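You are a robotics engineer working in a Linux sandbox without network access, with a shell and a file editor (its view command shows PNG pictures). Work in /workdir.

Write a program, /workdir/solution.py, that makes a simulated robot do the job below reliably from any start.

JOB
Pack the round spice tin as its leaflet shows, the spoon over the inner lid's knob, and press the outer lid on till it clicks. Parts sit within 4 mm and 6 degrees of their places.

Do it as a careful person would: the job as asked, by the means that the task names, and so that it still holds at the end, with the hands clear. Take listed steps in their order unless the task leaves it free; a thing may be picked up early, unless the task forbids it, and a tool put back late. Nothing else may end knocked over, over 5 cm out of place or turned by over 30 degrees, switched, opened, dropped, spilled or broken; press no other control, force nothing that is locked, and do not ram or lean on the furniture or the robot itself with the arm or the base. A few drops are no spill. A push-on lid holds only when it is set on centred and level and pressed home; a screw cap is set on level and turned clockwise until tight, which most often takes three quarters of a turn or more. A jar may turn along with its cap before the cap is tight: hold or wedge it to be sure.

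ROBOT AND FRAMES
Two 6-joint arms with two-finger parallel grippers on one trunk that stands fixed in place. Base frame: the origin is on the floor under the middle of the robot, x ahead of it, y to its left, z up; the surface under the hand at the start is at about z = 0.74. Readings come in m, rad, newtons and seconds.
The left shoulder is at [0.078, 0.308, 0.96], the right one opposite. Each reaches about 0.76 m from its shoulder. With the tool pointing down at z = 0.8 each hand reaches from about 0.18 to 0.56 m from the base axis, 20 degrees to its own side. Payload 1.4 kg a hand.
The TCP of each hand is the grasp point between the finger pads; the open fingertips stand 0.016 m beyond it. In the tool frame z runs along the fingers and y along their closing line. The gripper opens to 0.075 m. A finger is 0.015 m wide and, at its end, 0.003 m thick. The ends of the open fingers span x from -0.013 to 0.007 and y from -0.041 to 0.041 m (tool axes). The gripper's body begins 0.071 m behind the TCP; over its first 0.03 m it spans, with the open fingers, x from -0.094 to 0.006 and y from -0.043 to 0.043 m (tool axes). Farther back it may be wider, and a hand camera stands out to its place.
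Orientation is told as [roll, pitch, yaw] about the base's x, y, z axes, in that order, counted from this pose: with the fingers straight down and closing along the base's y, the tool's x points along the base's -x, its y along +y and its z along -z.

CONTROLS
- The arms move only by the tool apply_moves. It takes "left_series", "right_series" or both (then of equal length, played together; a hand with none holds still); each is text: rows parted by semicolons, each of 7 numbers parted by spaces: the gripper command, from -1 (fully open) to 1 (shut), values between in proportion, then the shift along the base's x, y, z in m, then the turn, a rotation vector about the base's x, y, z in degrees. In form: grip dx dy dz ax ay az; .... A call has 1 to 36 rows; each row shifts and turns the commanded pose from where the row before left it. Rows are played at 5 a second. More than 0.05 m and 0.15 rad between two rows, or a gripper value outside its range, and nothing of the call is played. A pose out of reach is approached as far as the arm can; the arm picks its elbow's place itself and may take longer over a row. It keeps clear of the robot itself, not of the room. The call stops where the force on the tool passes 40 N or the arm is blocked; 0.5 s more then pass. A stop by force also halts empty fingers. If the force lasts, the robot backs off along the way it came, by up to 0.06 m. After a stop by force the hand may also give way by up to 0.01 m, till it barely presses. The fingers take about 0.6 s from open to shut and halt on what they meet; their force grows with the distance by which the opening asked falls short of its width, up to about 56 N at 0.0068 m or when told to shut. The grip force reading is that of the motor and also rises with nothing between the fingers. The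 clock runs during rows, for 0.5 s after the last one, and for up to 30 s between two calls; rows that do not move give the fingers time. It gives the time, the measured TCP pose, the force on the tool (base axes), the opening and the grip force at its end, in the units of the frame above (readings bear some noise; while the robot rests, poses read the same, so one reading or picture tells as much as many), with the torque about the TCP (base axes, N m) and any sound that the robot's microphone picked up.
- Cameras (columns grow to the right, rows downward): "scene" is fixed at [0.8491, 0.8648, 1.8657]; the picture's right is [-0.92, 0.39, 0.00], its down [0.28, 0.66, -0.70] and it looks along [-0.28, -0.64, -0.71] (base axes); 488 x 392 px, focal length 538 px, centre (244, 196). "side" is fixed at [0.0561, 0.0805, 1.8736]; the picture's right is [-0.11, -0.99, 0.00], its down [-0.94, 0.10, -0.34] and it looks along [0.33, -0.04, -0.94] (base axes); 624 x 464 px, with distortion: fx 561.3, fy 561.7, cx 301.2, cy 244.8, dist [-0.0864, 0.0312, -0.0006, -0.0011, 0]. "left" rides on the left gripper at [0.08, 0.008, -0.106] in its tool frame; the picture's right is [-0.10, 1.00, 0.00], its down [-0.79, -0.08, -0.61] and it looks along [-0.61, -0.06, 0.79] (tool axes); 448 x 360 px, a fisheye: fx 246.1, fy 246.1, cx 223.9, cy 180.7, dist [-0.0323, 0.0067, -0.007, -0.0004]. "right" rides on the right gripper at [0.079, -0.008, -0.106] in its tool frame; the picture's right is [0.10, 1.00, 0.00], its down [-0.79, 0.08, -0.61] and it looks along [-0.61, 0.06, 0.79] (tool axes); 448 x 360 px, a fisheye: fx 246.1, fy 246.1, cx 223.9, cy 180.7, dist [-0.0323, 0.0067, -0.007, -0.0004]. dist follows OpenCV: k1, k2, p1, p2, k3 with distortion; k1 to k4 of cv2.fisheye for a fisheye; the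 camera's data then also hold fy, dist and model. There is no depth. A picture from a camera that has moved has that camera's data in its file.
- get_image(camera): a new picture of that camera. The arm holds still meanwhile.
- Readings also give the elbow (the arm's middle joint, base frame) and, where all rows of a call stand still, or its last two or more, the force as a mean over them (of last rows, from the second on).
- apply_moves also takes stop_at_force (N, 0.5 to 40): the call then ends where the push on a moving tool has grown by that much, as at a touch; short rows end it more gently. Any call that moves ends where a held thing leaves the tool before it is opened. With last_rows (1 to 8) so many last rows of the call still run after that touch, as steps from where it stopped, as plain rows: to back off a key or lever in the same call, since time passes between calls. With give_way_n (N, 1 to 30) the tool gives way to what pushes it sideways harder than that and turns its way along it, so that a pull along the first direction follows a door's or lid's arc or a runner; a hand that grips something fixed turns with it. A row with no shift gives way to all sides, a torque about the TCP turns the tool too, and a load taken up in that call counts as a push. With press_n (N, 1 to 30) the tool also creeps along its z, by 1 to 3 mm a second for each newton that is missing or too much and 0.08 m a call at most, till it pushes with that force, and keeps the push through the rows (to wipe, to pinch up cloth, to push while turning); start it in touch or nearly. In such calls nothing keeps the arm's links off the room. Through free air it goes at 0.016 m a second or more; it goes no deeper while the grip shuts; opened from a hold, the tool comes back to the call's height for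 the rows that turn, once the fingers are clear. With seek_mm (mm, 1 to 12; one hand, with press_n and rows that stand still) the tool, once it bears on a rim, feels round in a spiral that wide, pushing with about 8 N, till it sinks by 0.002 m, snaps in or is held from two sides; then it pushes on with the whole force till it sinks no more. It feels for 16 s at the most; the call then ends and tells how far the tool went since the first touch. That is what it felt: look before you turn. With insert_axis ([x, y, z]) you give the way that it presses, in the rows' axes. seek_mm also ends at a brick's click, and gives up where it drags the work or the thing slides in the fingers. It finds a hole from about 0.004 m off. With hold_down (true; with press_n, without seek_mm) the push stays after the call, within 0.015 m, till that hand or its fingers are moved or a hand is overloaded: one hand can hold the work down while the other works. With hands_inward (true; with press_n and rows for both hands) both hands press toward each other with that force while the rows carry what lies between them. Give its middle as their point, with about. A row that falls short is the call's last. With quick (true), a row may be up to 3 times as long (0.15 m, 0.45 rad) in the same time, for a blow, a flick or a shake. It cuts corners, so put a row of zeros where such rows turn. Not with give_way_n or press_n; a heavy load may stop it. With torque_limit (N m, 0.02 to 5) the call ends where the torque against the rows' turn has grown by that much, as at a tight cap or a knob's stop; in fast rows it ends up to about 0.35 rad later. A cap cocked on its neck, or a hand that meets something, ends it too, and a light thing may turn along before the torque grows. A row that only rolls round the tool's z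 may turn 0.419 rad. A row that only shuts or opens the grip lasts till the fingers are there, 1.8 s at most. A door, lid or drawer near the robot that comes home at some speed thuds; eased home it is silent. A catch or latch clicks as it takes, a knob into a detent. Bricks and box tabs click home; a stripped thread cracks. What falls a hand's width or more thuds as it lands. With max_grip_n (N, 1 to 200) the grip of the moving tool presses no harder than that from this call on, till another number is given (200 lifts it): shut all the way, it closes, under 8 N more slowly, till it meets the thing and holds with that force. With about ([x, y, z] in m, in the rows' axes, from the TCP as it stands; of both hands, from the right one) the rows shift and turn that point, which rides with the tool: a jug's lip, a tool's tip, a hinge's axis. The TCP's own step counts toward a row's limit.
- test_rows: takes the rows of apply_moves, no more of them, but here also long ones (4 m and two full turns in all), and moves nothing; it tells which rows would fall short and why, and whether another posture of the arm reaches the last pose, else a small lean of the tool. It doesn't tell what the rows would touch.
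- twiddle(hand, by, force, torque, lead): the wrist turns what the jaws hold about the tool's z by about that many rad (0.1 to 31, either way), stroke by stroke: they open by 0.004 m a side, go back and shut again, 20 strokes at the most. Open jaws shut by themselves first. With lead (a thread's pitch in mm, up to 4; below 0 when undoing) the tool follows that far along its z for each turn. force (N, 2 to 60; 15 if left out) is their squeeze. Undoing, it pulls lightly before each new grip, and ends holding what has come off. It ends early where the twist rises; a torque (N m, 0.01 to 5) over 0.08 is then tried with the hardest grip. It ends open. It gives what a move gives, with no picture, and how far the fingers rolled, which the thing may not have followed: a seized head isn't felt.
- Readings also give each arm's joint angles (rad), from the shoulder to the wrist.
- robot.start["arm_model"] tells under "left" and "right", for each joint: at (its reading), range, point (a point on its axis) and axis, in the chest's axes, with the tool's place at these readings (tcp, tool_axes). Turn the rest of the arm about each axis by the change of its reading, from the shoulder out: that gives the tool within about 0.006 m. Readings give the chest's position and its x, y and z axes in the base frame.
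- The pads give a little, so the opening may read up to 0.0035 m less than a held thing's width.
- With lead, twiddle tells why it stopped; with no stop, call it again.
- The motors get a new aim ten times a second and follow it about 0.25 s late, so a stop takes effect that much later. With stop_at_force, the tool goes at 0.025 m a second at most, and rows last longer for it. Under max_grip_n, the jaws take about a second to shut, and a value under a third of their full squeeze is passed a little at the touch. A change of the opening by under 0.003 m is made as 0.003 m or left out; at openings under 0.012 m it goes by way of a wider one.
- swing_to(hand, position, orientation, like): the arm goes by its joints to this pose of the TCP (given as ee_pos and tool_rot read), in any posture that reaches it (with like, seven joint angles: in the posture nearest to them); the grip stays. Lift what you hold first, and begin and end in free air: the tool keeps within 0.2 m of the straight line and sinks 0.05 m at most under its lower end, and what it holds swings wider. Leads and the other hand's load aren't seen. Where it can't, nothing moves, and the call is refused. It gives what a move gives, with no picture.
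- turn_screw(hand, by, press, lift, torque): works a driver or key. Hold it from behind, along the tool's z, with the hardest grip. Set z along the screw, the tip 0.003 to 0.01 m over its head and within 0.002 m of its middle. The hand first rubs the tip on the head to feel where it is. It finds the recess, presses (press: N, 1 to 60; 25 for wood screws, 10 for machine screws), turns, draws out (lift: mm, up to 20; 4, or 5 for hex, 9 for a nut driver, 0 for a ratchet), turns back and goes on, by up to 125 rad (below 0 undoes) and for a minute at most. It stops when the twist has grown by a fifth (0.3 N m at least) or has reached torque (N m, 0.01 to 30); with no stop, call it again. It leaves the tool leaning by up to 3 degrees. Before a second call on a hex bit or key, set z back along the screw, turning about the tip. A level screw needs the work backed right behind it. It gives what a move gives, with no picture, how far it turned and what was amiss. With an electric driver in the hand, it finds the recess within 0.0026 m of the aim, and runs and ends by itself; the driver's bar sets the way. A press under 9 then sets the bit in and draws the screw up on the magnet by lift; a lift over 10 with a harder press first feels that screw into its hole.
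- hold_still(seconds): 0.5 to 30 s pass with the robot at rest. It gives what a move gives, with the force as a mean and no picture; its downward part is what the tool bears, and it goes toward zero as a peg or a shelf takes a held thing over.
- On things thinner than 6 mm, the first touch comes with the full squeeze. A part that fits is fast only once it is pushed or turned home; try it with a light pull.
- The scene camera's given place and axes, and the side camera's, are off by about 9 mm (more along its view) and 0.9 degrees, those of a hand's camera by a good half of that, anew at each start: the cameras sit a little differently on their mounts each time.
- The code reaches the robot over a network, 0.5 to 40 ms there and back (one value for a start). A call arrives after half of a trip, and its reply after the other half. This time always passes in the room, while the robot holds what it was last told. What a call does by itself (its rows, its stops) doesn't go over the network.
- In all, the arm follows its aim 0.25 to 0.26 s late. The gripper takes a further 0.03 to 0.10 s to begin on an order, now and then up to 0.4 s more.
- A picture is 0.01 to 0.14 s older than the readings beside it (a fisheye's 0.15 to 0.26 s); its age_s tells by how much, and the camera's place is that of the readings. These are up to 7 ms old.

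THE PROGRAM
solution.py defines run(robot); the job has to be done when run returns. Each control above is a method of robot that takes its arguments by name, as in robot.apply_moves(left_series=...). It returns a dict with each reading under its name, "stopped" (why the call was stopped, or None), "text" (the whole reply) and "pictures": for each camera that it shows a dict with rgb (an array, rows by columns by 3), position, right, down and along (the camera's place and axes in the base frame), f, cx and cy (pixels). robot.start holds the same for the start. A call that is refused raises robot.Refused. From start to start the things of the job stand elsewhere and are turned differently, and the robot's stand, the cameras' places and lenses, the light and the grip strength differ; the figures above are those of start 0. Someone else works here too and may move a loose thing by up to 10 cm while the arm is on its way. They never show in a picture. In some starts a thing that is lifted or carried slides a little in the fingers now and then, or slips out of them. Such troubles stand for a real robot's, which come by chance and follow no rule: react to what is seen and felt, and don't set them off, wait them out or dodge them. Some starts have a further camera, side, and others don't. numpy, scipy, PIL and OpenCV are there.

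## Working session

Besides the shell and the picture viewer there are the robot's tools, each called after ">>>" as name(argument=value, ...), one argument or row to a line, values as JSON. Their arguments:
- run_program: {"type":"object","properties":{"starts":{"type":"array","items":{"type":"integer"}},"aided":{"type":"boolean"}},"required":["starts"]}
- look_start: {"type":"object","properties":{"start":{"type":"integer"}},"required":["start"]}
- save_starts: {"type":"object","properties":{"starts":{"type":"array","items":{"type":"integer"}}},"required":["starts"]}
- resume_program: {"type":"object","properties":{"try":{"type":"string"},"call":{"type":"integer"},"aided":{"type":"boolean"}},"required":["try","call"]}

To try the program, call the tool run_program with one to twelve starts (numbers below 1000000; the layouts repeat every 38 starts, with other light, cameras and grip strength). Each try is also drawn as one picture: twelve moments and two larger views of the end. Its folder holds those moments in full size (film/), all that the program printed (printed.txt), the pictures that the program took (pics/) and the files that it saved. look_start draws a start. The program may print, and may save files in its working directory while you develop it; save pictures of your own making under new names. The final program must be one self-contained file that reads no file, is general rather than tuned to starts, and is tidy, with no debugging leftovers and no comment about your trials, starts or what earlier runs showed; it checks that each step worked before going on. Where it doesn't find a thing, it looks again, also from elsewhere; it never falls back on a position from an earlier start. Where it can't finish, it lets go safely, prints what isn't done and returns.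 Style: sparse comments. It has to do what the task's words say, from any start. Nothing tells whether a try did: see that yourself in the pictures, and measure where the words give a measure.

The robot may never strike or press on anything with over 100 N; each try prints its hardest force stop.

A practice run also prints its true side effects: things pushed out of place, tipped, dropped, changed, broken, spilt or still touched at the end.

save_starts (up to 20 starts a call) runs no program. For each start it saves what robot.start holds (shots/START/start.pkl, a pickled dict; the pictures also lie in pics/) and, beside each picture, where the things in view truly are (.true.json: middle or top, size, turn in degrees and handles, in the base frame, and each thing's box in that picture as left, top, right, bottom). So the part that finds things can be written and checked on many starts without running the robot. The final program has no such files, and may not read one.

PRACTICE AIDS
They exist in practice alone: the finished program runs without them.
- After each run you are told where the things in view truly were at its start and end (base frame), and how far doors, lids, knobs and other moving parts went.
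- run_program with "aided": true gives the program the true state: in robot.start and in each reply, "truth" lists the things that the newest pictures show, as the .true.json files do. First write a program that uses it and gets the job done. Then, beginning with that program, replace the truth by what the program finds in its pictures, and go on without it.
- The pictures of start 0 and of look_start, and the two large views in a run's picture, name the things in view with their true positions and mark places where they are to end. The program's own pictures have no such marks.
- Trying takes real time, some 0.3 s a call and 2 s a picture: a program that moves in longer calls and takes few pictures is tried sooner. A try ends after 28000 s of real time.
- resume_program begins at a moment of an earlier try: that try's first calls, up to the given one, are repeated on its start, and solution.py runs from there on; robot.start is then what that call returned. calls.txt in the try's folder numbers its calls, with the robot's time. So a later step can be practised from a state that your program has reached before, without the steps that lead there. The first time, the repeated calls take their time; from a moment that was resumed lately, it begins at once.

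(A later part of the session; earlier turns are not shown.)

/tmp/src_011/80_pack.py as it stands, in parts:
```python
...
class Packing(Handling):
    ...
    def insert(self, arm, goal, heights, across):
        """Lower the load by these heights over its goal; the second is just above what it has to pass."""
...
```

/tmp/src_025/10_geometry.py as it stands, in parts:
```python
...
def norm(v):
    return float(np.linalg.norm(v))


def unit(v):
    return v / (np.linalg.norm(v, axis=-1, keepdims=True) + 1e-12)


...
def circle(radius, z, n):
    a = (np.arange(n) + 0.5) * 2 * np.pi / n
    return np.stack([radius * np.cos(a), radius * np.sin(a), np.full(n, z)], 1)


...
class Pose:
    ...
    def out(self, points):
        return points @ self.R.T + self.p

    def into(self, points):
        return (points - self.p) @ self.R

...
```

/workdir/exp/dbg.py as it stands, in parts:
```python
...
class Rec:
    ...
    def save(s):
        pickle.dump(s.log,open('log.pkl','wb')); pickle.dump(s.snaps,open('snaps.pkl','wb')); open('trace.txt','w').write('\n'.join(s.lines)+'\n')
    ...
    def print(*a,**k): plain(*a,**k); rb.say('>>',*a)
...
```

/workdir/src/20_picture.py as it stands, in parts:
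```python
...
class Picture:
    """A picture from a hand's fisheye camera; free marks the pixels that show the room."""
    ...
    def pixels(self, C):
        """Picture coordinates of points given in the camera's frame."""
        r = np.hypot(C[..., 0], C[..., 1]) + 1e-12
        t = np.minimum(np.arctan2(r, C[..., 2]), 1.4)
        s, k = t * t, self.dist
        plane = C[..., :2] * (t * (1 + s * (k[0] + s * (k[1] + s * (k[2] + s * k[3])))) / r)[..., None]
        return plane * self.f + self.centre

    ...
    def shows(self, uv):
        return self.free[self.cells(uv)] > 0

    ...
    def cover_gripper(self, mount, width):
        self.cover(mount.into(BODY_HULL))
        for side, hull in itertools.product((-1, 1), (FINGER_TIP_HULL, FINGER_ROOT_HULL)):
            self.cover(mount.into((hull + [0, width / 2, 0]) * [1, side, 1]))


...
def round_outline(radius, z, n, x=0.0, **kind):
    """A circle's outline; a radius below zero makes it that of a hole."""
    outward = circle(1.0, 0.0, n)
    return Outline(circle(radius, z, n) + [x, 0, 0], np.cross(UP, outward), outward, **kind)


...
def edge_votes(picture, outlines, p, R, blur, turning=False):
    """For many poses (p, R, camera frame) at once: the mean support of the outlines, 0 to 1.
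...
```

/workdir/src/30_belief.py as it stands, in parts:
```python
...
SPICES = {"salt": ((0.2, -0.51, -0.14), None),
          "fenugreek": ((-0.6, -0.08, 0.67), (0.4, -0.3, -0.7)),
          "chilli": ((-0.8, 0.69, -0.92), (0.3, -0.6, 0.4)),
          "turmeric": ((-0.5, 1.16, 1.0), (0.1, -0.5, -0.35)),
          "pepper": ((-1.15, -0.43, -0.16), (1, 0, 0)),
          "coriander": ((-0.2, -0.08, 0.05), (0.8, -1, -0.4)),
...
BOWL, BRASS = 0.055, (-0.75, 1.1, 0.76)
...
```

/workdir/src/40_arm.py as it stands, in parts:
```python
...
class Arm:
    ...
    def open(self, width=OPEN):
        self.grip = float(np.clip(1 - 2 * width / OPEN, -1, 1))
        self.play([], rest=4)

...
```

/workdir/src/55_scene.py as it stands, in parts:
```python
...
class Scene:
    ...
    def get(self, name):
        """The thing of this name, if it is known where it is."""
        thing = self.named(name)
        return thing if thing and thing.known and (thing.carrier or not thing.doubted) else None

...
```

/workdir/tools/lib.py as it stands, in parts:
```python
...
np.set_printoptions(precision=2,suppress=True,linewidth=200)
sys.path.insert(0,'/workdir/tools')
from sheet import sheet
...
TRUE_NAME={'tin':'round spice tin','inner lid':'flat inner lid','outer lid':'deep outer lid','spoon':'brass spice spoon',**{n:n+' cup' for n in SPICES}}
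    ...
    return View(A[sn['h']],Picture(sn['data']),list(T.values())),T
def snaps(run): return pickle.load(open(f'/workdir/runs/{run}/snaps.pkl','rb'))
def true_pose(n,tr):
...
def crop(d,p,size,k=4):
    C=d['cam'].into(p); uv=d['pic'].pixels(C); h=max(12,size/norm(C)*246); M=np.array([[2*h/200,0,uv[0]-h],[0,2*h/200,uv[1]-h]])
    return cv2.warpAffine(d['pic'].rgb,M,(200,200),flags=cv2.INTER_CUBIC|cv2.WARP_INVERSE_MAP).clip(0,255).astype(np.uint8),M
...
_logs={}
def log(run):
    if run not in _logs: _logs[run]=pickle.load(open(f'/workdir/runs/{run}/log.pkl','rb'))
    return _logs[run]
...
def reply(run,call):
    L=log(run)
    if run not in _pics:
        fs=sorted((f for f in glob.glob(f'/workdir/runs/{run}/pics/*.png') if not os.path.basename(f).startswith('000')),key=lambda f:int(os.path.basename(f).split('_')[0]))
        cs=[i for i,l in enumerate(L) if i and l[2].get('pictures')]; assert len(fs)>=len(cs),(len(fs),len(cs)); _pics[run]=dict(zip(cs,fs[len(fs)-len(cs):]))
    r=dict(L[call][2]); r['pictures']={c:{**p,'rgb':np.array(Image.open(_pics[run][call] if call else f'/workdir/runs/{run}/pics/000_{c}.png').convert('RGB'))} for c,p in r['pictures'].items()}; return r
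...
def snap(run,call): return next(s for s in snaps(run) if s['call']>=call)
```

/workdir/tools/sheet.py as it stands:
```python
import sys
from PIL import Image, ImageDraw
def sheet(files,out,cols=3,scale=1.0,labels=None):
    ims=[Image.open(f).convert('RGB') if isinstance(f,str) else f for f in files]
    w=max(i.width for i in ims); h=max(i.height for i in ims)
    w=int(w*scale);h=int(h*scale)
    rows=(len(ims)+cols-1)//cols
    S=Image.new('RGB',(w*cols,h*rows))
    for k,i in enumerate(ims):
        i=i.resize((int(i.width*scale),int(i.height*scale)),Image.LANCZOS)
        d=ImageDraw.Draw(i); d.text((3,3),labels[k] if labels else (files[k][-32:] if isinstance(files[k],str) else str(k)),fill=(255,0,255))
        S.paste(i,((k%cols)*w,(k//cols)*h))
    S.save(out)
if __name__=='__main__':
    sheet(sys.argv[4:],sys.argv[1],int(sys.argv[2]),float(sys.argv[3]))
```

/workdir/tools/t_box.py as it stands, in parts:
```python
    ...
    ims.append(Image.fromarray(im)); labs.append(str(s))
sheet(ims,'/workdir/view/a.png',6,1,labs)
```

```bash
cd /workdir; cat tools/tr.sh; grep -n ">>" runs/026_start81/trace.txt; tools/tr.sh 026_start81 455 525 | cut -c1-170; cd tools; export OMP_NUM_THREADS=1 OPENBLAS_NUM_THREADS=1; python3 - <<'E'
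from lib import *
L=log('026_start81'); last=None
for i,l in enumerate(L):
    for t in l[2].get('truth',[]):
        if 'spoon' in t['name'] and i>440:
            k=(t['centre'],t['tilt'],t['yaw'],t['foot_top_z'])
            if k!=last: print(i,k)
            last=k
E
```

```text
#!/bin/bash
# tr.sh RUN from to [nomv]
awk -v a=$2 -v b=$3 '$1+0>=a && $1+0<=b && $1 ~ /^[0-9]+$/' /workdir/runs/$1/trace.txt | { if [ -n "$4" ]; then grep -v '   mv '; else cat; fi; } | cut -c1-175
198:219 >> DROP coriander tin 220 [  1.0 -62.0  62.0] tilt 40
199:219 >> coriander: test
209:229 >>   fallen coriander 230 n4 0.56 tilt 39 dir -142 err[ -0.3   1.2   0.6] true tilt 40
216:235 >>   fallen coriander 236 n3 0.54 tilt 37 dir -148 err[ -0.6   0.9   0.6] true tilt 40
316:349 >> DROP inner lid table 350 [-91.0 -221.0  11.0] tilt 0
317:349 >> inner lid: test
333:369 >> DROP inner lid tin 370 [ 24.0  26.0  67.0] tilt 0
334:369 >> inner lid: test
344:379 >>   fallen inner lid 380 n4 0.62 tilt 1 dir -96 err[ -0.2   1.0   0.0] true tilt 0
351:385 >>   fallen inner lid 386 n3 0.65 tilt 0 dir 111 err[-24.4 -23.2   1.2] true tilt 0
409:450 >> spoon: it slipped from the fingers
425:468 >> spoon: it slipped from the fingers
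483:537 >> DROP outer lid table 538 [141.0 -262.0  25.0] tilt 0
484:537 >> outer lid: test
499:553 >> outer lid: it slipped from the fingers
531:587 >> ERR inn 1.4 out 0.0 spo 0.6 sal 2.0 fen 1.2 chi 1.8 tur 0.8 pep 0.9 cor 0.6 cum 0.8 spoonyaw -0.2 z 46 44 45
532:587 >> tin moved 1 nudges 4 calls 588 pics 173 t 1143 cpu 141 MB 526
455 r look_from<inspect<sear spoon est[-156.9 -27.9   0.7] m0.91/0.97 err[ -0.0   0.9   0.7] t0 yaw0.5 F[ -0.9   0.1  -0.4] w74.9 0.4s 
456   mv travel miss [  2.6   1.0   1.1] z 151 Fz 0.3
457 r look_from<inspect<sear spoon est[-156.8 -27.9   0.8] m0.96/0.76 err[  0.2   1.0   0.8] t0 yaw0.4 F[  0.4   0.1   0.3] w74.9 0.3s 
457 PLAN spoon right cost 12.2 pitch 0 turned 50 yaw 1 x 0.000 spot [0.33169406 0.01429212 0.74      ]
459   mv travel miss [  0.5  -0.9  -2.8] z 59 Fz 1.4
460 r check<take<fetch       spoon est[-156.9 -27.8   0.8] m0.93/0.94 err[  0.0   1.0   0.8] t0 yaw0.3 F[ -0.9  -0.5   1.4] w46.8 0.1s 
461   mv take miss [ -2.9   0.2  -2.2] z 20 Fz 0.0
462 r check<take<fetch       spoon est[-156.9 -27.8   0.8] m0.93/0.93 err[  0.1   1.0   0.8] t0 yaw0.2 F[ -0.3   0.3   0.0] w46.8 0.1s 
463   mv take miss [ -2.9   0.5  -1.6] z 1 Fz 0.8
464   mv settle miss [  0.8  -0.0   1.4] z 3 Fz -1.2
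466   mv take miss [  1.4  -0.4   1.7] z 74 Fz -2.0
467 r take<fetch             spoon est[-153.1 -30.0  76.4] m0.78/0.90 tilt0.9 err[ -0.8   2.0   4.4] t1 yaw-5.7 F[ -0.3   0.6  -2.0] w23.4 0.4s 
468 !! stopped in row 14 (right hand): the held thing left the tool; the commanded pose is now the measured one ['stopped in row 14 (right hand): the held thing left the 
468 >> spoon: it slipped from the fingers
469   mv free_han miss [  1.1   0.3   2.5] z 116 Fz -1.0
471   mv travel miss [  0.1   1.0   1.1] z 134 Fz 0.3
473 r look_from<inspect<sear spoon est[-205.9 111.1   0.7] m0.91/0.98 err[ -1.5   0.7   5.7] t174 yaw2.0 F[  1.3   1.8  -0.2] w74.9 0.4s 
474   mv travel miss [  0.3  -1.5  -0.9] z 115 Fz -1.2
475 r look_from<inspect<sear spoon est[-206.0 111.1   0.7] m0.79/0.91 err[ -1.5   0.7   5.7] t174 yaw1.9 F[ -0.9  -1.1  -1.2] w74.9 0.3s 
475 PLAN spoon left cost 9.0 pitch 8 turned 0 yaw 4 x 0.024 spot [0.31676114 0.02795432 0.74      ]
477   mv travel miss [ -0.9  -0.8   2.4] z 226 Fz -0.5
479   mv travel miss [  0.9  -0.3  -0.4] z 62 Fz 1.1
480 l check<take<fetch       spoon est[-206.1 110.8   0.7] m0.75/0.84 err[ -1.7   0.4   5.7] t174 yaw1.9 F[  0.5   0.1   1.1] w30.2 0.1s 
481   mv take miss [  0.3  -1.3   1.2] z 23 Fz 0.8
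482 l check<take<fetch       spoon est[-206.1 110.6   0.8] m0.72/0.68 err[ -1.6   0.2   5.8] t174 yaw1.8 F[  0.2  -0.5   0.8] w30.2 0.1s 
483   mv take miss [ -0.4  -0.6  -0.0] z 2 Fz 2.3
485   mv take miss [  0.9   1.5  -0.3] z 72 Fz -1.5
486 l take<fetch             spoon est[-204.6 110.7  71.5] m0.75/0.87 tilt0.9 err[ -0.1   0.4   7.5] t175 yaw-0.1 F[ -0.2   0.4  -1.5] w8.6 0.5s 
487   mv travel miss [  0.3  -0.5  -3.0] z 52 Fz 1.6
488 l set_down<fetch         spoon est[-126.8 227.3  52.6] m0.88/0.86 tilt0.9 err[ -1.4   0.3   6.6] t176 yaw0.6 F[  0.0   0.4   1.6] w8.6 0.4s 
489   mv land miss [ -0.5  -0.2  -1.5] z 4 Fz 2.8
490 l land<set_down          spoon est[-127.7 228.6   3.9] m0.79/0.81 tilt0.4 err[ -0.3   0.6   6.9] t176 yaw0.4 F[  0.3  -0.4   2.8] w8.6 0.4s 
491   mv land miss [  3.4   0.0   2.8] z 3 Fz 1.1
492   mv land miss [  3.1   0.2   1.7] z 2 Fz 5.1
494   mv release miss [ -2.1  -0.4   0.5] z 60 Fz -0.4
495 l release<set_down<fetch spoon est[-123.6 225.7   0.6] m0.77/0.80 err[  0.8  -0.3   5.6] t174 yaw1.2 F[  0.7   0.6  -0.4] w26.6 0.5s 
495 PLAN spoon right cost 5.0 pitch 0 turned 0 yaw 34 x 0.024 spot None
497   mv travel miss [ -1.0   2.0  -1.4] z 223 Fz -0.2
499   mv travel miss [ -0.4   2.1  -1.2] z 61 Fz 0.6
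500 r check<take<fetch       spoon est[-123.9 226.1   0.7] m0.72/0.88 err[  0.6   0.1   5.7] t174 yaw0.9 F[  0.1   0.6   0.6] w29.9 0.1s 
501   mv take miss [ -1.6   0.9  -2.0] z 20 Fz 0.4
502 r check<take<fetch       spoon est[-123.8 226.0   0.7] m0.76/0.85 err[  0.6   0.0   5.7] t174 yaw1.0 F[  0.3  -0.3   0.4] w29.9 0.1s 
503   mv take miss [ -4.3   0.8  -2.3] z -0 Fz 2.5
504   mv settle miss [  0.7  -1.2  -1.0] z 1 Fz -0.4
506   mv take miss [  2.5  -0.2   0.4] z 72 Fz -1.0
507 r take<fetch             spoon est[-122.1 227.9  74.4] m0.91/0.92 tilt1.5 err[ -0.7   0.4   7.4] t174 yaw-0.0 F[  0.3   0.4  -1.0] w9.0 0.3s 
508   mv travel miss [ -0.4  -0.5  -0.4] z 79 Fz -0.5
509 r                        spoon est[ -0.7  -1.6  79.6] m0.74/0.83 tilt0.4 err[ -0.1   0.3   7.6] t176 yaw0.1 F[ -2.4  -0.2  -0.5] w9.0 0.3s 
510   mv settle miss [  1.5  -1.1  -0.9] z 71 Fz 0.3
511   mv settle miss [ -1.6   0.3   0.4] z 73 Fz -0.5
512   mv settle miss [  3.2   0.2  -1.1] z 71 Fz -0.7
513   mv settle miss [  0.1  -0.7   0.1] z 72 Fz -0.7
514 r align<pass_edge        spoon est[ -1.0  -0.9  72.9] m0.83/0.91 tilt0.4 err[ -0.3   0.1   6.9] t176 yaw0.5 F[  1.0  -0.8  -0.7] w9.0 0.3s 
515   mv pass_edg miss [ -0.8  -0.1  -0.6] z 60 Fz 1.2
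516   mv land miss [  0.8   0.3  -1.5] z 52 Fz 0.1
517 r land                   spoon est[ -0.6   0.4  52.1] m0.87/0.80 tilt0.4 err[  0.1   0.3   7.1] t176 yaw0.2 F[ -0.1  -0.2   0.1] w9.0 0.3s 
518   mv land miss [  0.9   0.4   2.8] z 51 Fz 2.9
519   mv land miss [  1.5   0.5   2.6] z 51 Fz 3.1
520   mv land miss [  1.3   0.4   2.7] z 51 Fz 4.5
522   mv release miss [ -0.3   0.0  -0.5] z 103 Fz -1.4
523 r release                spoon est[ -0.9   0.1  49.7] m0.68/0.88 err[ -0.2   0.0   5.7] t174 yaw0.2 F[ -0.6   0.0  -1.4] w20.9 0.4s 
523 PLAN outer lid right cost 2.4 pitch 25 turned -18 yaw 15 x 0.000 spot None
525   mv travel miss [ -1.3  -3.0  -0.6] z 97 Fz -0.4
441 ([0.266, -0.249, 0.747], 0, -130.0, [0.74, 0.754])
449 ([0.271, -0.256, 0.747], 0, -117.0, [0.74, 0.754])
450 ([0.267, -0.249, 0.747], 0, -132.0, [0.74, 0.754])
465 ([0.273, -0.254, 0.747], 0, -126.0, [0.74, 0.755])
466 ([0.274, -0.254, 0.82], 1, -126.0, [0.812, 0.828])
468 ([0.241, -0.117, 0.746], 175, -85.0, [0.735, 0.757])
469 ([0.241, -0.117, 0.746], 174, -85.0, [0.735, 0.757])
484 ([0.241, -0.117, 0.746], 174, -84.0, [0.735, 0.757])
485 ([0.242, -0.117, 0.814], 175, -83.0, [0.804, 0.825])
487 ([0.346, 0.03, 0.796], 176, 4.0, [0.786, 0.806])
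489 ([0.344, 0.031, 0.746], 176, 4.0, [0.737, 0.756])
491 ([0.348, 0.028, 0.746], 176, 4.0, [0.737, 0.756])
492 ([0.348, 0.028, 0.746], 176, 4.0, [0.736, 0.756])
493 ([0.347, 0.029, 0.746], 174, 4.0, [0.735, 0.757])
505 ([0.348, 0.029, 0.746], 174, 5.0, [0.735, 0.757])
506 ([0.35, 0.031, 0.819], 174, 5.0, [0.807, 0.83])
508 ([0.466, -0.185, 0.823], 176, 34.0, [0.812, 0.833])
510 ([0.467, -0.184, 0.815], 176, 34.0, [0.805, 0.825])
511 ([0.464, -0.183, 0.816], 176, 35.0, [0.806, 0.826])
512 ([0.468, -0.182, 0.815], 175, 35.0, [0.805, 0.826])
513 ([0.466, -0.184, 0.816], 176, 34.0, [0.806, 0.826])
515 ([0.465, -0.184, 0.803], 177, 34.0, [0.794, 0.813])
516 ([0.466, -0.183, 0.795], 176, 34.0, [0.785, 0.805])
521 ([0.466, -0.183, 0.795], 174, 34.0, [0.784, 0.806])
```

```bash
cd /workdir; tools/tr.sh 026_start83 250 312 | cut -c1-170
```

```text
250   mv travel miss [  2.4  -0.9   6.9] z 146 Fz 0.4
251 r look_from<inspect<sear  F[ -1.4  -0.1   0.4] w74.7 0.5s 
251 >>   fallen coriander 252 n3 0.44 tilt 86 dir 9 err[ -0.5   0.2  -0.3] true tilt 87
253   mv travel miss [ -1.2   0.7  -3.3] z 104 Fz -0.5
254 r check<take<set_aside   coria est[ 35.7  12.6  30.1] m0.92/0.95 err[-21.3  -3.4  37.1] t87 F[  1.3   1.2  -0.5] w62.1 0.2s 
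255   mv take miss [ -0.8   1.0  -2.8] z 67 Fz 0.8
256 r check<take<set_aside   coria est[ 36.4  12.8  29.4] m0.83/0.76 err[-20.6  -3.2  36.4] t87 F[  0.5  -0.4   0.8] w62.1 0.2s 
257   mv settle miss [ -0.3   1.6  -1.1] z 68 Fz -1.3
258   mv settle miss [  1.0  -1.5   2.8] z 72 Fz -1.9
259   mv settle miss [  0.7  -0.4   1.6] z 71 Fz 0.6
260   mv take miss [ -0.7  -0.3  -3.2] z 22 Fz 0.0
261   mv settle miss [ -0.2  -0.3  -0.6] z 25 Fz -1.2
263   mv take miss [ -1.0   0.2  -1.3] z 98 Fz -0.9
264 r take<set_aside         coria est[ 36.9  12.2  98.3] m1.00/0.72 tilt83.8 err[-19.1  -2.8  36.3] t87 F[  0.4  -0.4  -0.9] w52.5 0.2s 
265   mv travel miss [ -3.2   3.4  -4.3] z 75 Fz 0.3
266 r set_down<set_aside     coria est[-132.3 141.9  77.1] m0.83/0.57 tilt65.1 err[-11.3 -12.1  31.1] t68 F[  0.6  -0.4   0.3] w52.5 0.1s 
267   mv land miss [ -2.9  -1.6  -3.5] z 26 Fz 0.2
268 r land<set_down          coria est[-128.8 137.3  26.5] m0.83/0.15 tilt65.0 err[-12.8 -11.7  30.5] t68 F[  1.0  -0.1   0.2] w52.5 0.1s 
269   mv land miss [ -1.7  -0.9  -2.1] z 22 Fz 0.7
271   mv release miss [  4.6   0.4   6.7] z 89 Fz -0.2
272 r release<set_down<set_a coria est[-128.7 138.8   0.6] m0.19/0.60 err[-19.7 -30.2   3.6] t87 F[  0.8   0.4  -0.2] w70.5 0.6s ?coria:0.19
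273   mv travel miss [  1.4  -0.7   3.2] z 130 Fz 0.2
274 r look_from<inspect<sear coria est[-128.7 138.8   0.6] m0.10/0.93 err[-19.7 -30.2   3.6] t87 F[  1.6   2.3   0.2] w70.5 0.7s ?coria:0.10
275   mv travel miss [  1.2   0.5  -0.0] z 129 Fz 0.6
276 r look_from<inspect<sear coria est[-128.7 138.8   0.6] m0.15/1.00 err[-19.7 -30.2   3.6] t87 F[ -0.2  -1.7   0.6] w70.5 0.6s ?coria:0.15
277   mv travel miss [  1.1  -0.2   1.8] z 131 Fz 0.9
278 r look_from<inspect<sear coria est[-128.7 138.8   0.6] m0.21/1.00 err[-19.7 -30.2   3.6] t87 F[  0.5   1.9   0.9] w70.5 0.8s ?coria:0.21
279   mv travel miss [  0.6   0.2   0.7] z 146 Fz -0.1
280 r look_from<inspect<sear coria est[-128.7 138.8   0.6] m0.21/1.00 err[-19.7 -30.2   3.6] t87 F[  0.6   1.3  -0.1] w70.5 0.8s ?coria:0.21
280 >>   fallen coriander 281 n4 0.43 tilt 95 dir -131 err[  1.4   1.1   2.7] true tilt 87
281   mv travel miss [  0.1   2.2   2.5] z 120 Fz -0.5
282 r look_from<inspect<sear coria est[-105.3 177.3   0.6] m0.69/1.00 err[  3.7   8.3   3.6] t87 F[  1.7   2.5  -0.5] w70.5 0.8s 
283   mv travel miss [  1.5   1.9   2.2] z 141 Fz 0.5
284 r look_from<inspect<sear coria est[-105.3 177.3   0.6] m0.03/-1.00 err[  3.7   8.3   3.6] t87 F[  0.7   2.4   0.5] w70.5 0.9s ?coria:0.03
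286   mv travel miss [ -0.7  -3.2   0.5] z 127 Fz 0.1
287 r look_from<inspect<sear coria est[-105.3 177.3   0.6] m0.06/1.00 err[  3.7   8.3   3.6] t87 F[  1.6   0.9   0.1] w70.5 0.7s ?coria:0.06
287 >>   fallen coriander 288 n3 0.44 tilt 85 dir 49 err[ -0.6  -0.8   2.3] true tilt 87
289   mv travel miss [ -1.2  -1.0   2.5] z 227 Fz 0.6
290   mv travel miss [  4.0   1.3   2.3] z 108 Fz 1.1
291 l check<take<set_aside   coria est[-94.0 185.8  30.3] m0.92/0.99 err[ 15.0  16.8  33.3] t87 F[ -0.2   1.6   1.1] w72.6 0.3s 
292   mv take miss [ -2.3   0.2  -0.6] z 65 Fz 0.1
293 l check<take<set_aside   coria est[-93.3 186.9  28.8] m1.00/0.97 err[ 15.7  17.9  31.8] t87 F[ -0.6   0.7   0.1] w72.6 0.2s 
294   mv take miss [  0.7  -1.2  -0.6] z 24 Fz 0.5
295 >> coriander: the fingers closed to 51 mm instead of on it
298   mv travel miss [  0.9  -0.7   1.3] z 124 Fz -0.4
299 l look_from<inspect<sear coria est[-93.3 186.8  28.9] m0.85/1.00 err[ 11.7  20.8  33.9] t87 F[  1.7  -1.1  -0.4] w71.1 0.6s 
300   mv travel miss [  1.0  -2.8  -2.2] z 130 Fz -0.4
301 l look_from<inspect<sear coria est[-93.3 186.8  28.8] m0.85/0.96 err[ 11.7  20.8  33.8] t87 F[ -1.3   0.4  -0.4] w71.1 0.8s 
304   mv travel miss [  0.3  -0.6  -0.2] z 103 Fz 1.1
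305 l check<take<set_aside   coria est[-93.2 186.9  28.6] m0.75/0.94 err[ 11.8  20.9  33.6] t87 F[  0.4   0.6   1.1] w75.0 0.3s 
306   mv take miss [ -2.3   0.6  -2.4] z 60 Fz 0.1
307 l check<take<set_aside   coria est[-89.2 183.5  28.5] m1.00/0.96 err[ 15.8  17.5  33.5] t87 F[ -0.7   0.4   0.1] w75.0 0.4s 
308   mv settle miss [  0.7  -1.6   1.0] z 64 Fz -0.5
309   mv take miss [  2.1  -1.2  -0.6] z 24 Fz 1.2
310 >> coriander: the fingers closed to 50 mm instead of on it
```

```bash
cd /workdir/tools; export OMP_NUM_THREADS=1 OPENBLAS_NUM_THREADS=1; cat > t_slips.py <<'E'
from lib import *
import re,collections,lib
n=0; C=collections.Counter()
for d in sorted(glob.glob('/workdir/runs/0*')):
    run=os.path.basename(d)
    if not os.path.exists(d+'/trace.txt') or not os.path.exists(d+'/log.pkl'): continue
    n+=1; sl=[(int(l.split()[0]),l.split('>> ')[1].split(':')[0]) for l in open(d+'/trace.txt') if '>>' in l and 'slipped' in l and ':' in l]
    if not sl: continue
    L=log(run)
    for call,name in sl:
        if name not in TRUE_NAME: continue
        tr=[t for l in L[call:call+6] for t in l[2].get('truth',[]) if t['name']==TRUE_NAME[name]]
        if not tr: continue
        kind='cup' if name in SPICES else name; t=tr[-1]['tilt']; C[kind,'flat' if t<3 else 'over' if t>150 else 'tilted']+=1
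        if t>=3: print(run,call,name,t,tr[-1]['centre'])
    lib._logs.clear()
print(n,sorted(C.items()))
E
python3 t_slips.py; cat > /tmp/c.py <<'E'
import sys; sys.path.insert(0,'/workdir/tools')
from lib import *
run='026_start81'; ims=[]
for call in (455,457,460,462,467,473,475,480,482,486,495,500,502,507,523):
    sn=snap(run,call); pic=Picture(reply(run,sn['call'])['pictures'][sn['hand']]); p,R,_=sn['after']['spoon']; cam=Pose(*sn['cam'])
    im,_=crop(dict(cam=cam,pic=pic),Pose(p,R).out(np.array([.0285,0,.007])),.05); im=cv2.resize(im,(300,300),interpolation=cv2.INTER_CUBIC); cv2.putText(im,str(call),(3,15),0,.5,(255,0,255),1); ims.append(im)
Image.fromarray(np.vstack([np.hstack(ims[k:k+5]) for k in (0,5,10)])).save('/workdir/view/a.png')
E
python3 /tmp/c.py
```

```text
011_start2 344 cumin 87 [0.304, 0.027, 0.767]
014_start4 139 turmeric 87 [0.281, 0.053, 0.767]
020_start27 183 pepper 87 [0.271, 0.122, 0.767]
020_start35 369 outer lid 22 [0.574, -0.192, 0.798]
023_start48 253 coriander 87 [0.554, 0.225, 0.767]
023_start52 483 outer lid 24 [0.468, -0.06, 0.801]
026_start81 468 spoon 174 [0.241, -0.117, 0.746]
114 [(('cup', 'flat'), 43), (('cup', 'tilted'), 4), (('inner lid', 'flat'), 4), (('outer lid', 'flat'), 2), (('outer lid', 'tilted'), 2), (('spoon', 'flat'), 6), (('spoon', 'over'), 1)]
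```

View /workdir/view/a.png

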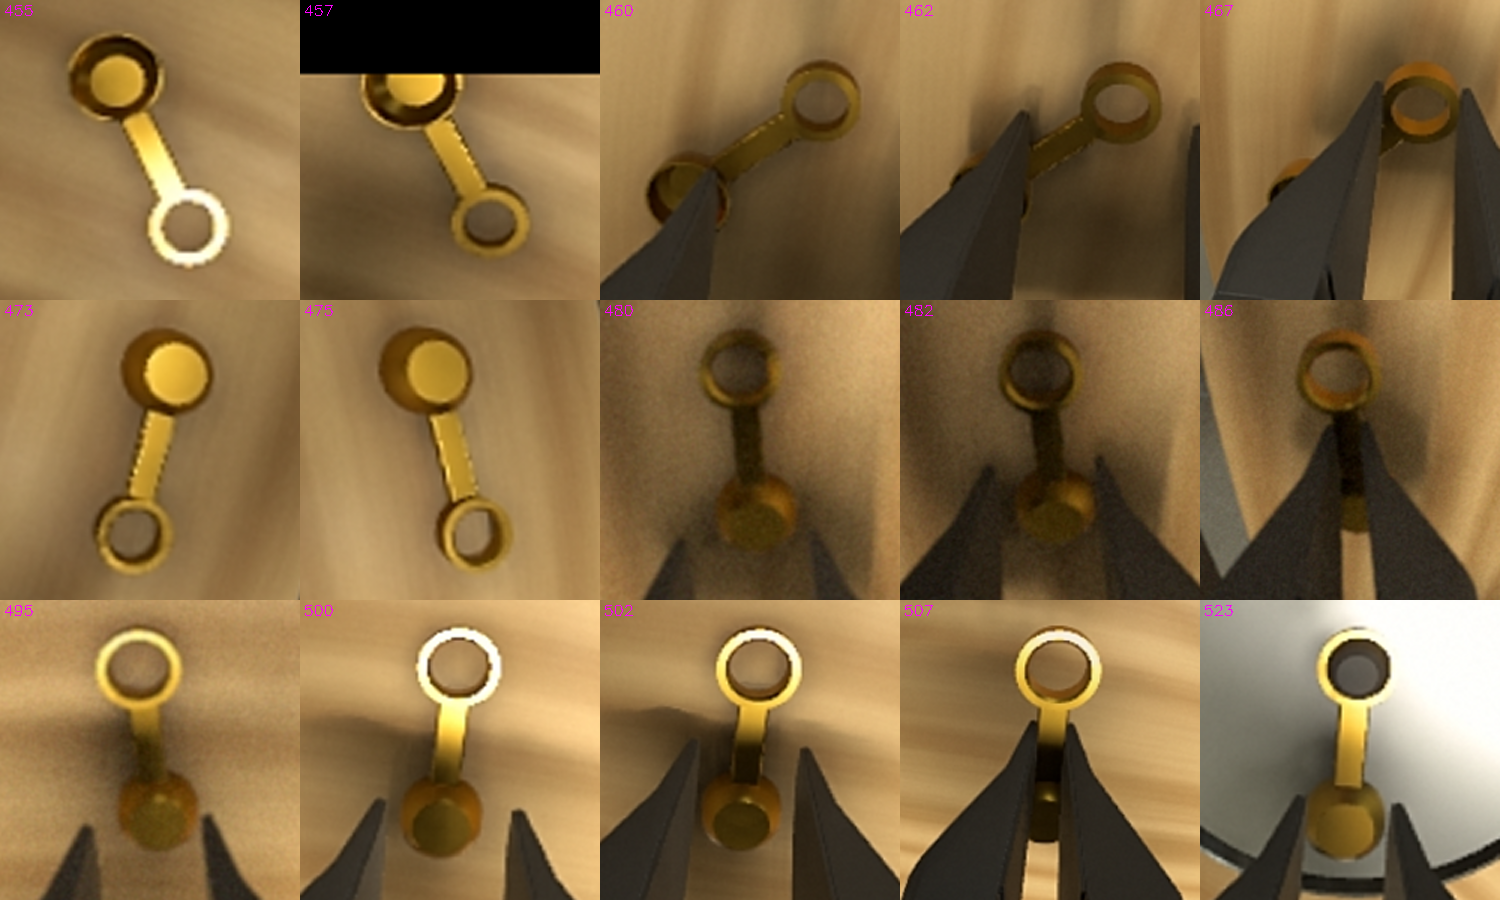

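```bash
cd /workdir/tools; export OMP_NUM_THREADS=1 OPENBLAS_NUM_THREADS=1; cat t_brass.py | head -20; cat > t_over.py <<'E'
from lib import *
import lib
def bowl(zr,zf,rf=.009): return [round_outline(0.0141,zr,32),round_outline(rf,zf,32)]
H={'up':bowl(.014,.002),'over':bowl(.001,.0145)}
g=np.arange(-.004,.0041,.001); G=np.array([[x,y,0] for x in g for y in g])
rows=[]
for pat in sys.argv[1:]:
  for d in sorted(glob.glob('/workdir/runs/'+pat)):
    run=os.path.basename(d)
    if not os.path.exists(d+'/snaps.pkl'): continue
    for sn in snaps(run):
        if 'spoon' not in sn['after'] or not (sn['after']['spoon'][2] or 0)>.45: continue
        t=next(t for t in sn['things'] if t['name']=='spoon')
        if t['carrier'] or t.get('fallen'): continue
        tr=sn['truth'].get(TRUE_NAME['spoon']); p,R,_=sn['after']['spoon']; cam=Pose(*sn['cam']); b=Pose(p,R).out(np.array([BOWL,0,0])); eye=cam.p-b
        if norm(eye)>.33: continue
        pic=Picture(reply(run,sn['call'])['pictures'][sn['hand']]); a=sn['arms'][sn['hand']]; pic.cover_gripper(Pose(*a['mount']),a['width'])
        shown=pic.shows(pic.pixels(cam.into(b+np.vstack([circle(.015,0,12),circle(.015,.014,12)])))).mean()
        if shown<.9: continue
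        sc={k:[edge_votes(pic,o,cam.into(b+G),cam.R.T,bl).max() for bl in (.7,1.0)] for k,o in H.items()}
        rows.append((run,sn['call'],tr['tilt']>90,norm(eye),unit(eye)[2],*sc['up'],*sc['over']))
    lib._logs.clear()
pickle.dump(rows,open('/tmp/over.pkl','wb'))
A=np.array([r[2:] for r in rows],float)
for over in (0,1):
  for lo,hi in ((0,.6),(.6,.7),(.7,.8),(.8,.9),(.9,.96),(.96,1.1)):
    m=(A[:,0]==over)&(A[:,2]>=lo)&(A[:,2]<hi)
    if m.any(): print('over' if over else 'up  ',lo,hi,m.sum(),'b.7',np.percentile(A[m,3]-A[m,5],[0,5,50,95,100]),'b1',np.percentile(A[m,4]-A[m,6],[0,5,50,95,100]))
E
time python3 t_over.py '026_*' '021_*' '025_*'
```

```text
from lib import *
import lib
def views_of(run,sns):
    V=[]
    for sn in sns:
        S,a=scene_of(run,sn); V.append(S.look(a))
    return S,V
if __name__=='__main__':
    run='023_start40'; sns=[snap(run,c) for c in (502,504,506,508)]; S,V=views_of(run,sns); T=sns[-1]['truth']
    tp=true_pose('spoon',T[TRUE_NAME['spoon']]); tp=tp.moved(S.tin.pose.p-true_pose('tin',T[TRUE_NAME['tin']]).p)
    for blur in (3.5,2.5,1.5,1): print(blur,[round(float(v.support(SPOON,tp.p[None],tp.R[None],blur)[0]),2) for v in V])
    H=np.linspace([0.015,0,0.007],[0.038,0,0.007],8); B=circle(.005,.012,8)+[BOWL,0,0]
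    for v in V: print('handle',np.median(v.colours(tp.out(H)),0),'bowl',np.median(v.colours(tp.out(B)),0))
    for d in sorted(glob.glob('/workdir/runs/021_*')):
        run=os.path.basename(d); sn=[s for s in snaps(run) if s['target']=='spoon' and s['tag'].startswith(('check','release'))]
        for s in (sn[0],sn[-1]):
            S,(v,)=views_of(run,[s]); p=S.spoon.pose
            print(run,s['tag'][:7],'handle',np.median(v.colours(p.out(H)),0),'bowl',np.median(v.colours(p.out(B)),0),'%.2f'%v.support(SPOON,p.p[None],p.R[None],1.0)[0])
        lib._logs.clear()
up   0 0.6 139 b.7 [-0.03  0.03  0.1   0.17  0.2 ] b1 [-0.02  0.03  0.09  0.15  0.18]
up   0.6 0.7 191 b.7 [-0.01  0.04  0.13  0.2   0.24] b1 [-0.    0.04  0.11  0.17  0.22]
up   0.7 0.8 213 b.7 [-0.02  0.04  0.11  0.18  0.22] b1 [-0.02  0.04  0.1   0.17  0.19]
up   0.8 0.9 176 b.7 [0.01 0.09 0.15 0.26 0.39] b1 [0.01 0.07 0.13 0.24 0.36]
up   0.9 0.96 108 b.7 [0.   0.12 0.17 0.26 0.32] b1 [-0.    0.11  0.15  0.24  0.3 ]
up   0.96 1.1 41 b.7 [-0.07  0.07  0.16  0.2   0.26] b1 [-0.06  0.07  0.15  0.19  0.24]
over 0.8 0.9 3 b.7 [-0.16 -0.16 -0.12 -0.1  -0.09] b1 [-0.15 -0.15 -0.12 -0.09 -0.09]
over 0.9 0.96 2 b.7 [-0.19 -0.19 -0.18 -0.17 -0.17] b1 [-0.18 -0.18 -0.17 -0.16 -0.16]
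real	2m56.060s
user	2m30.268s
sys	0m9.162s
```

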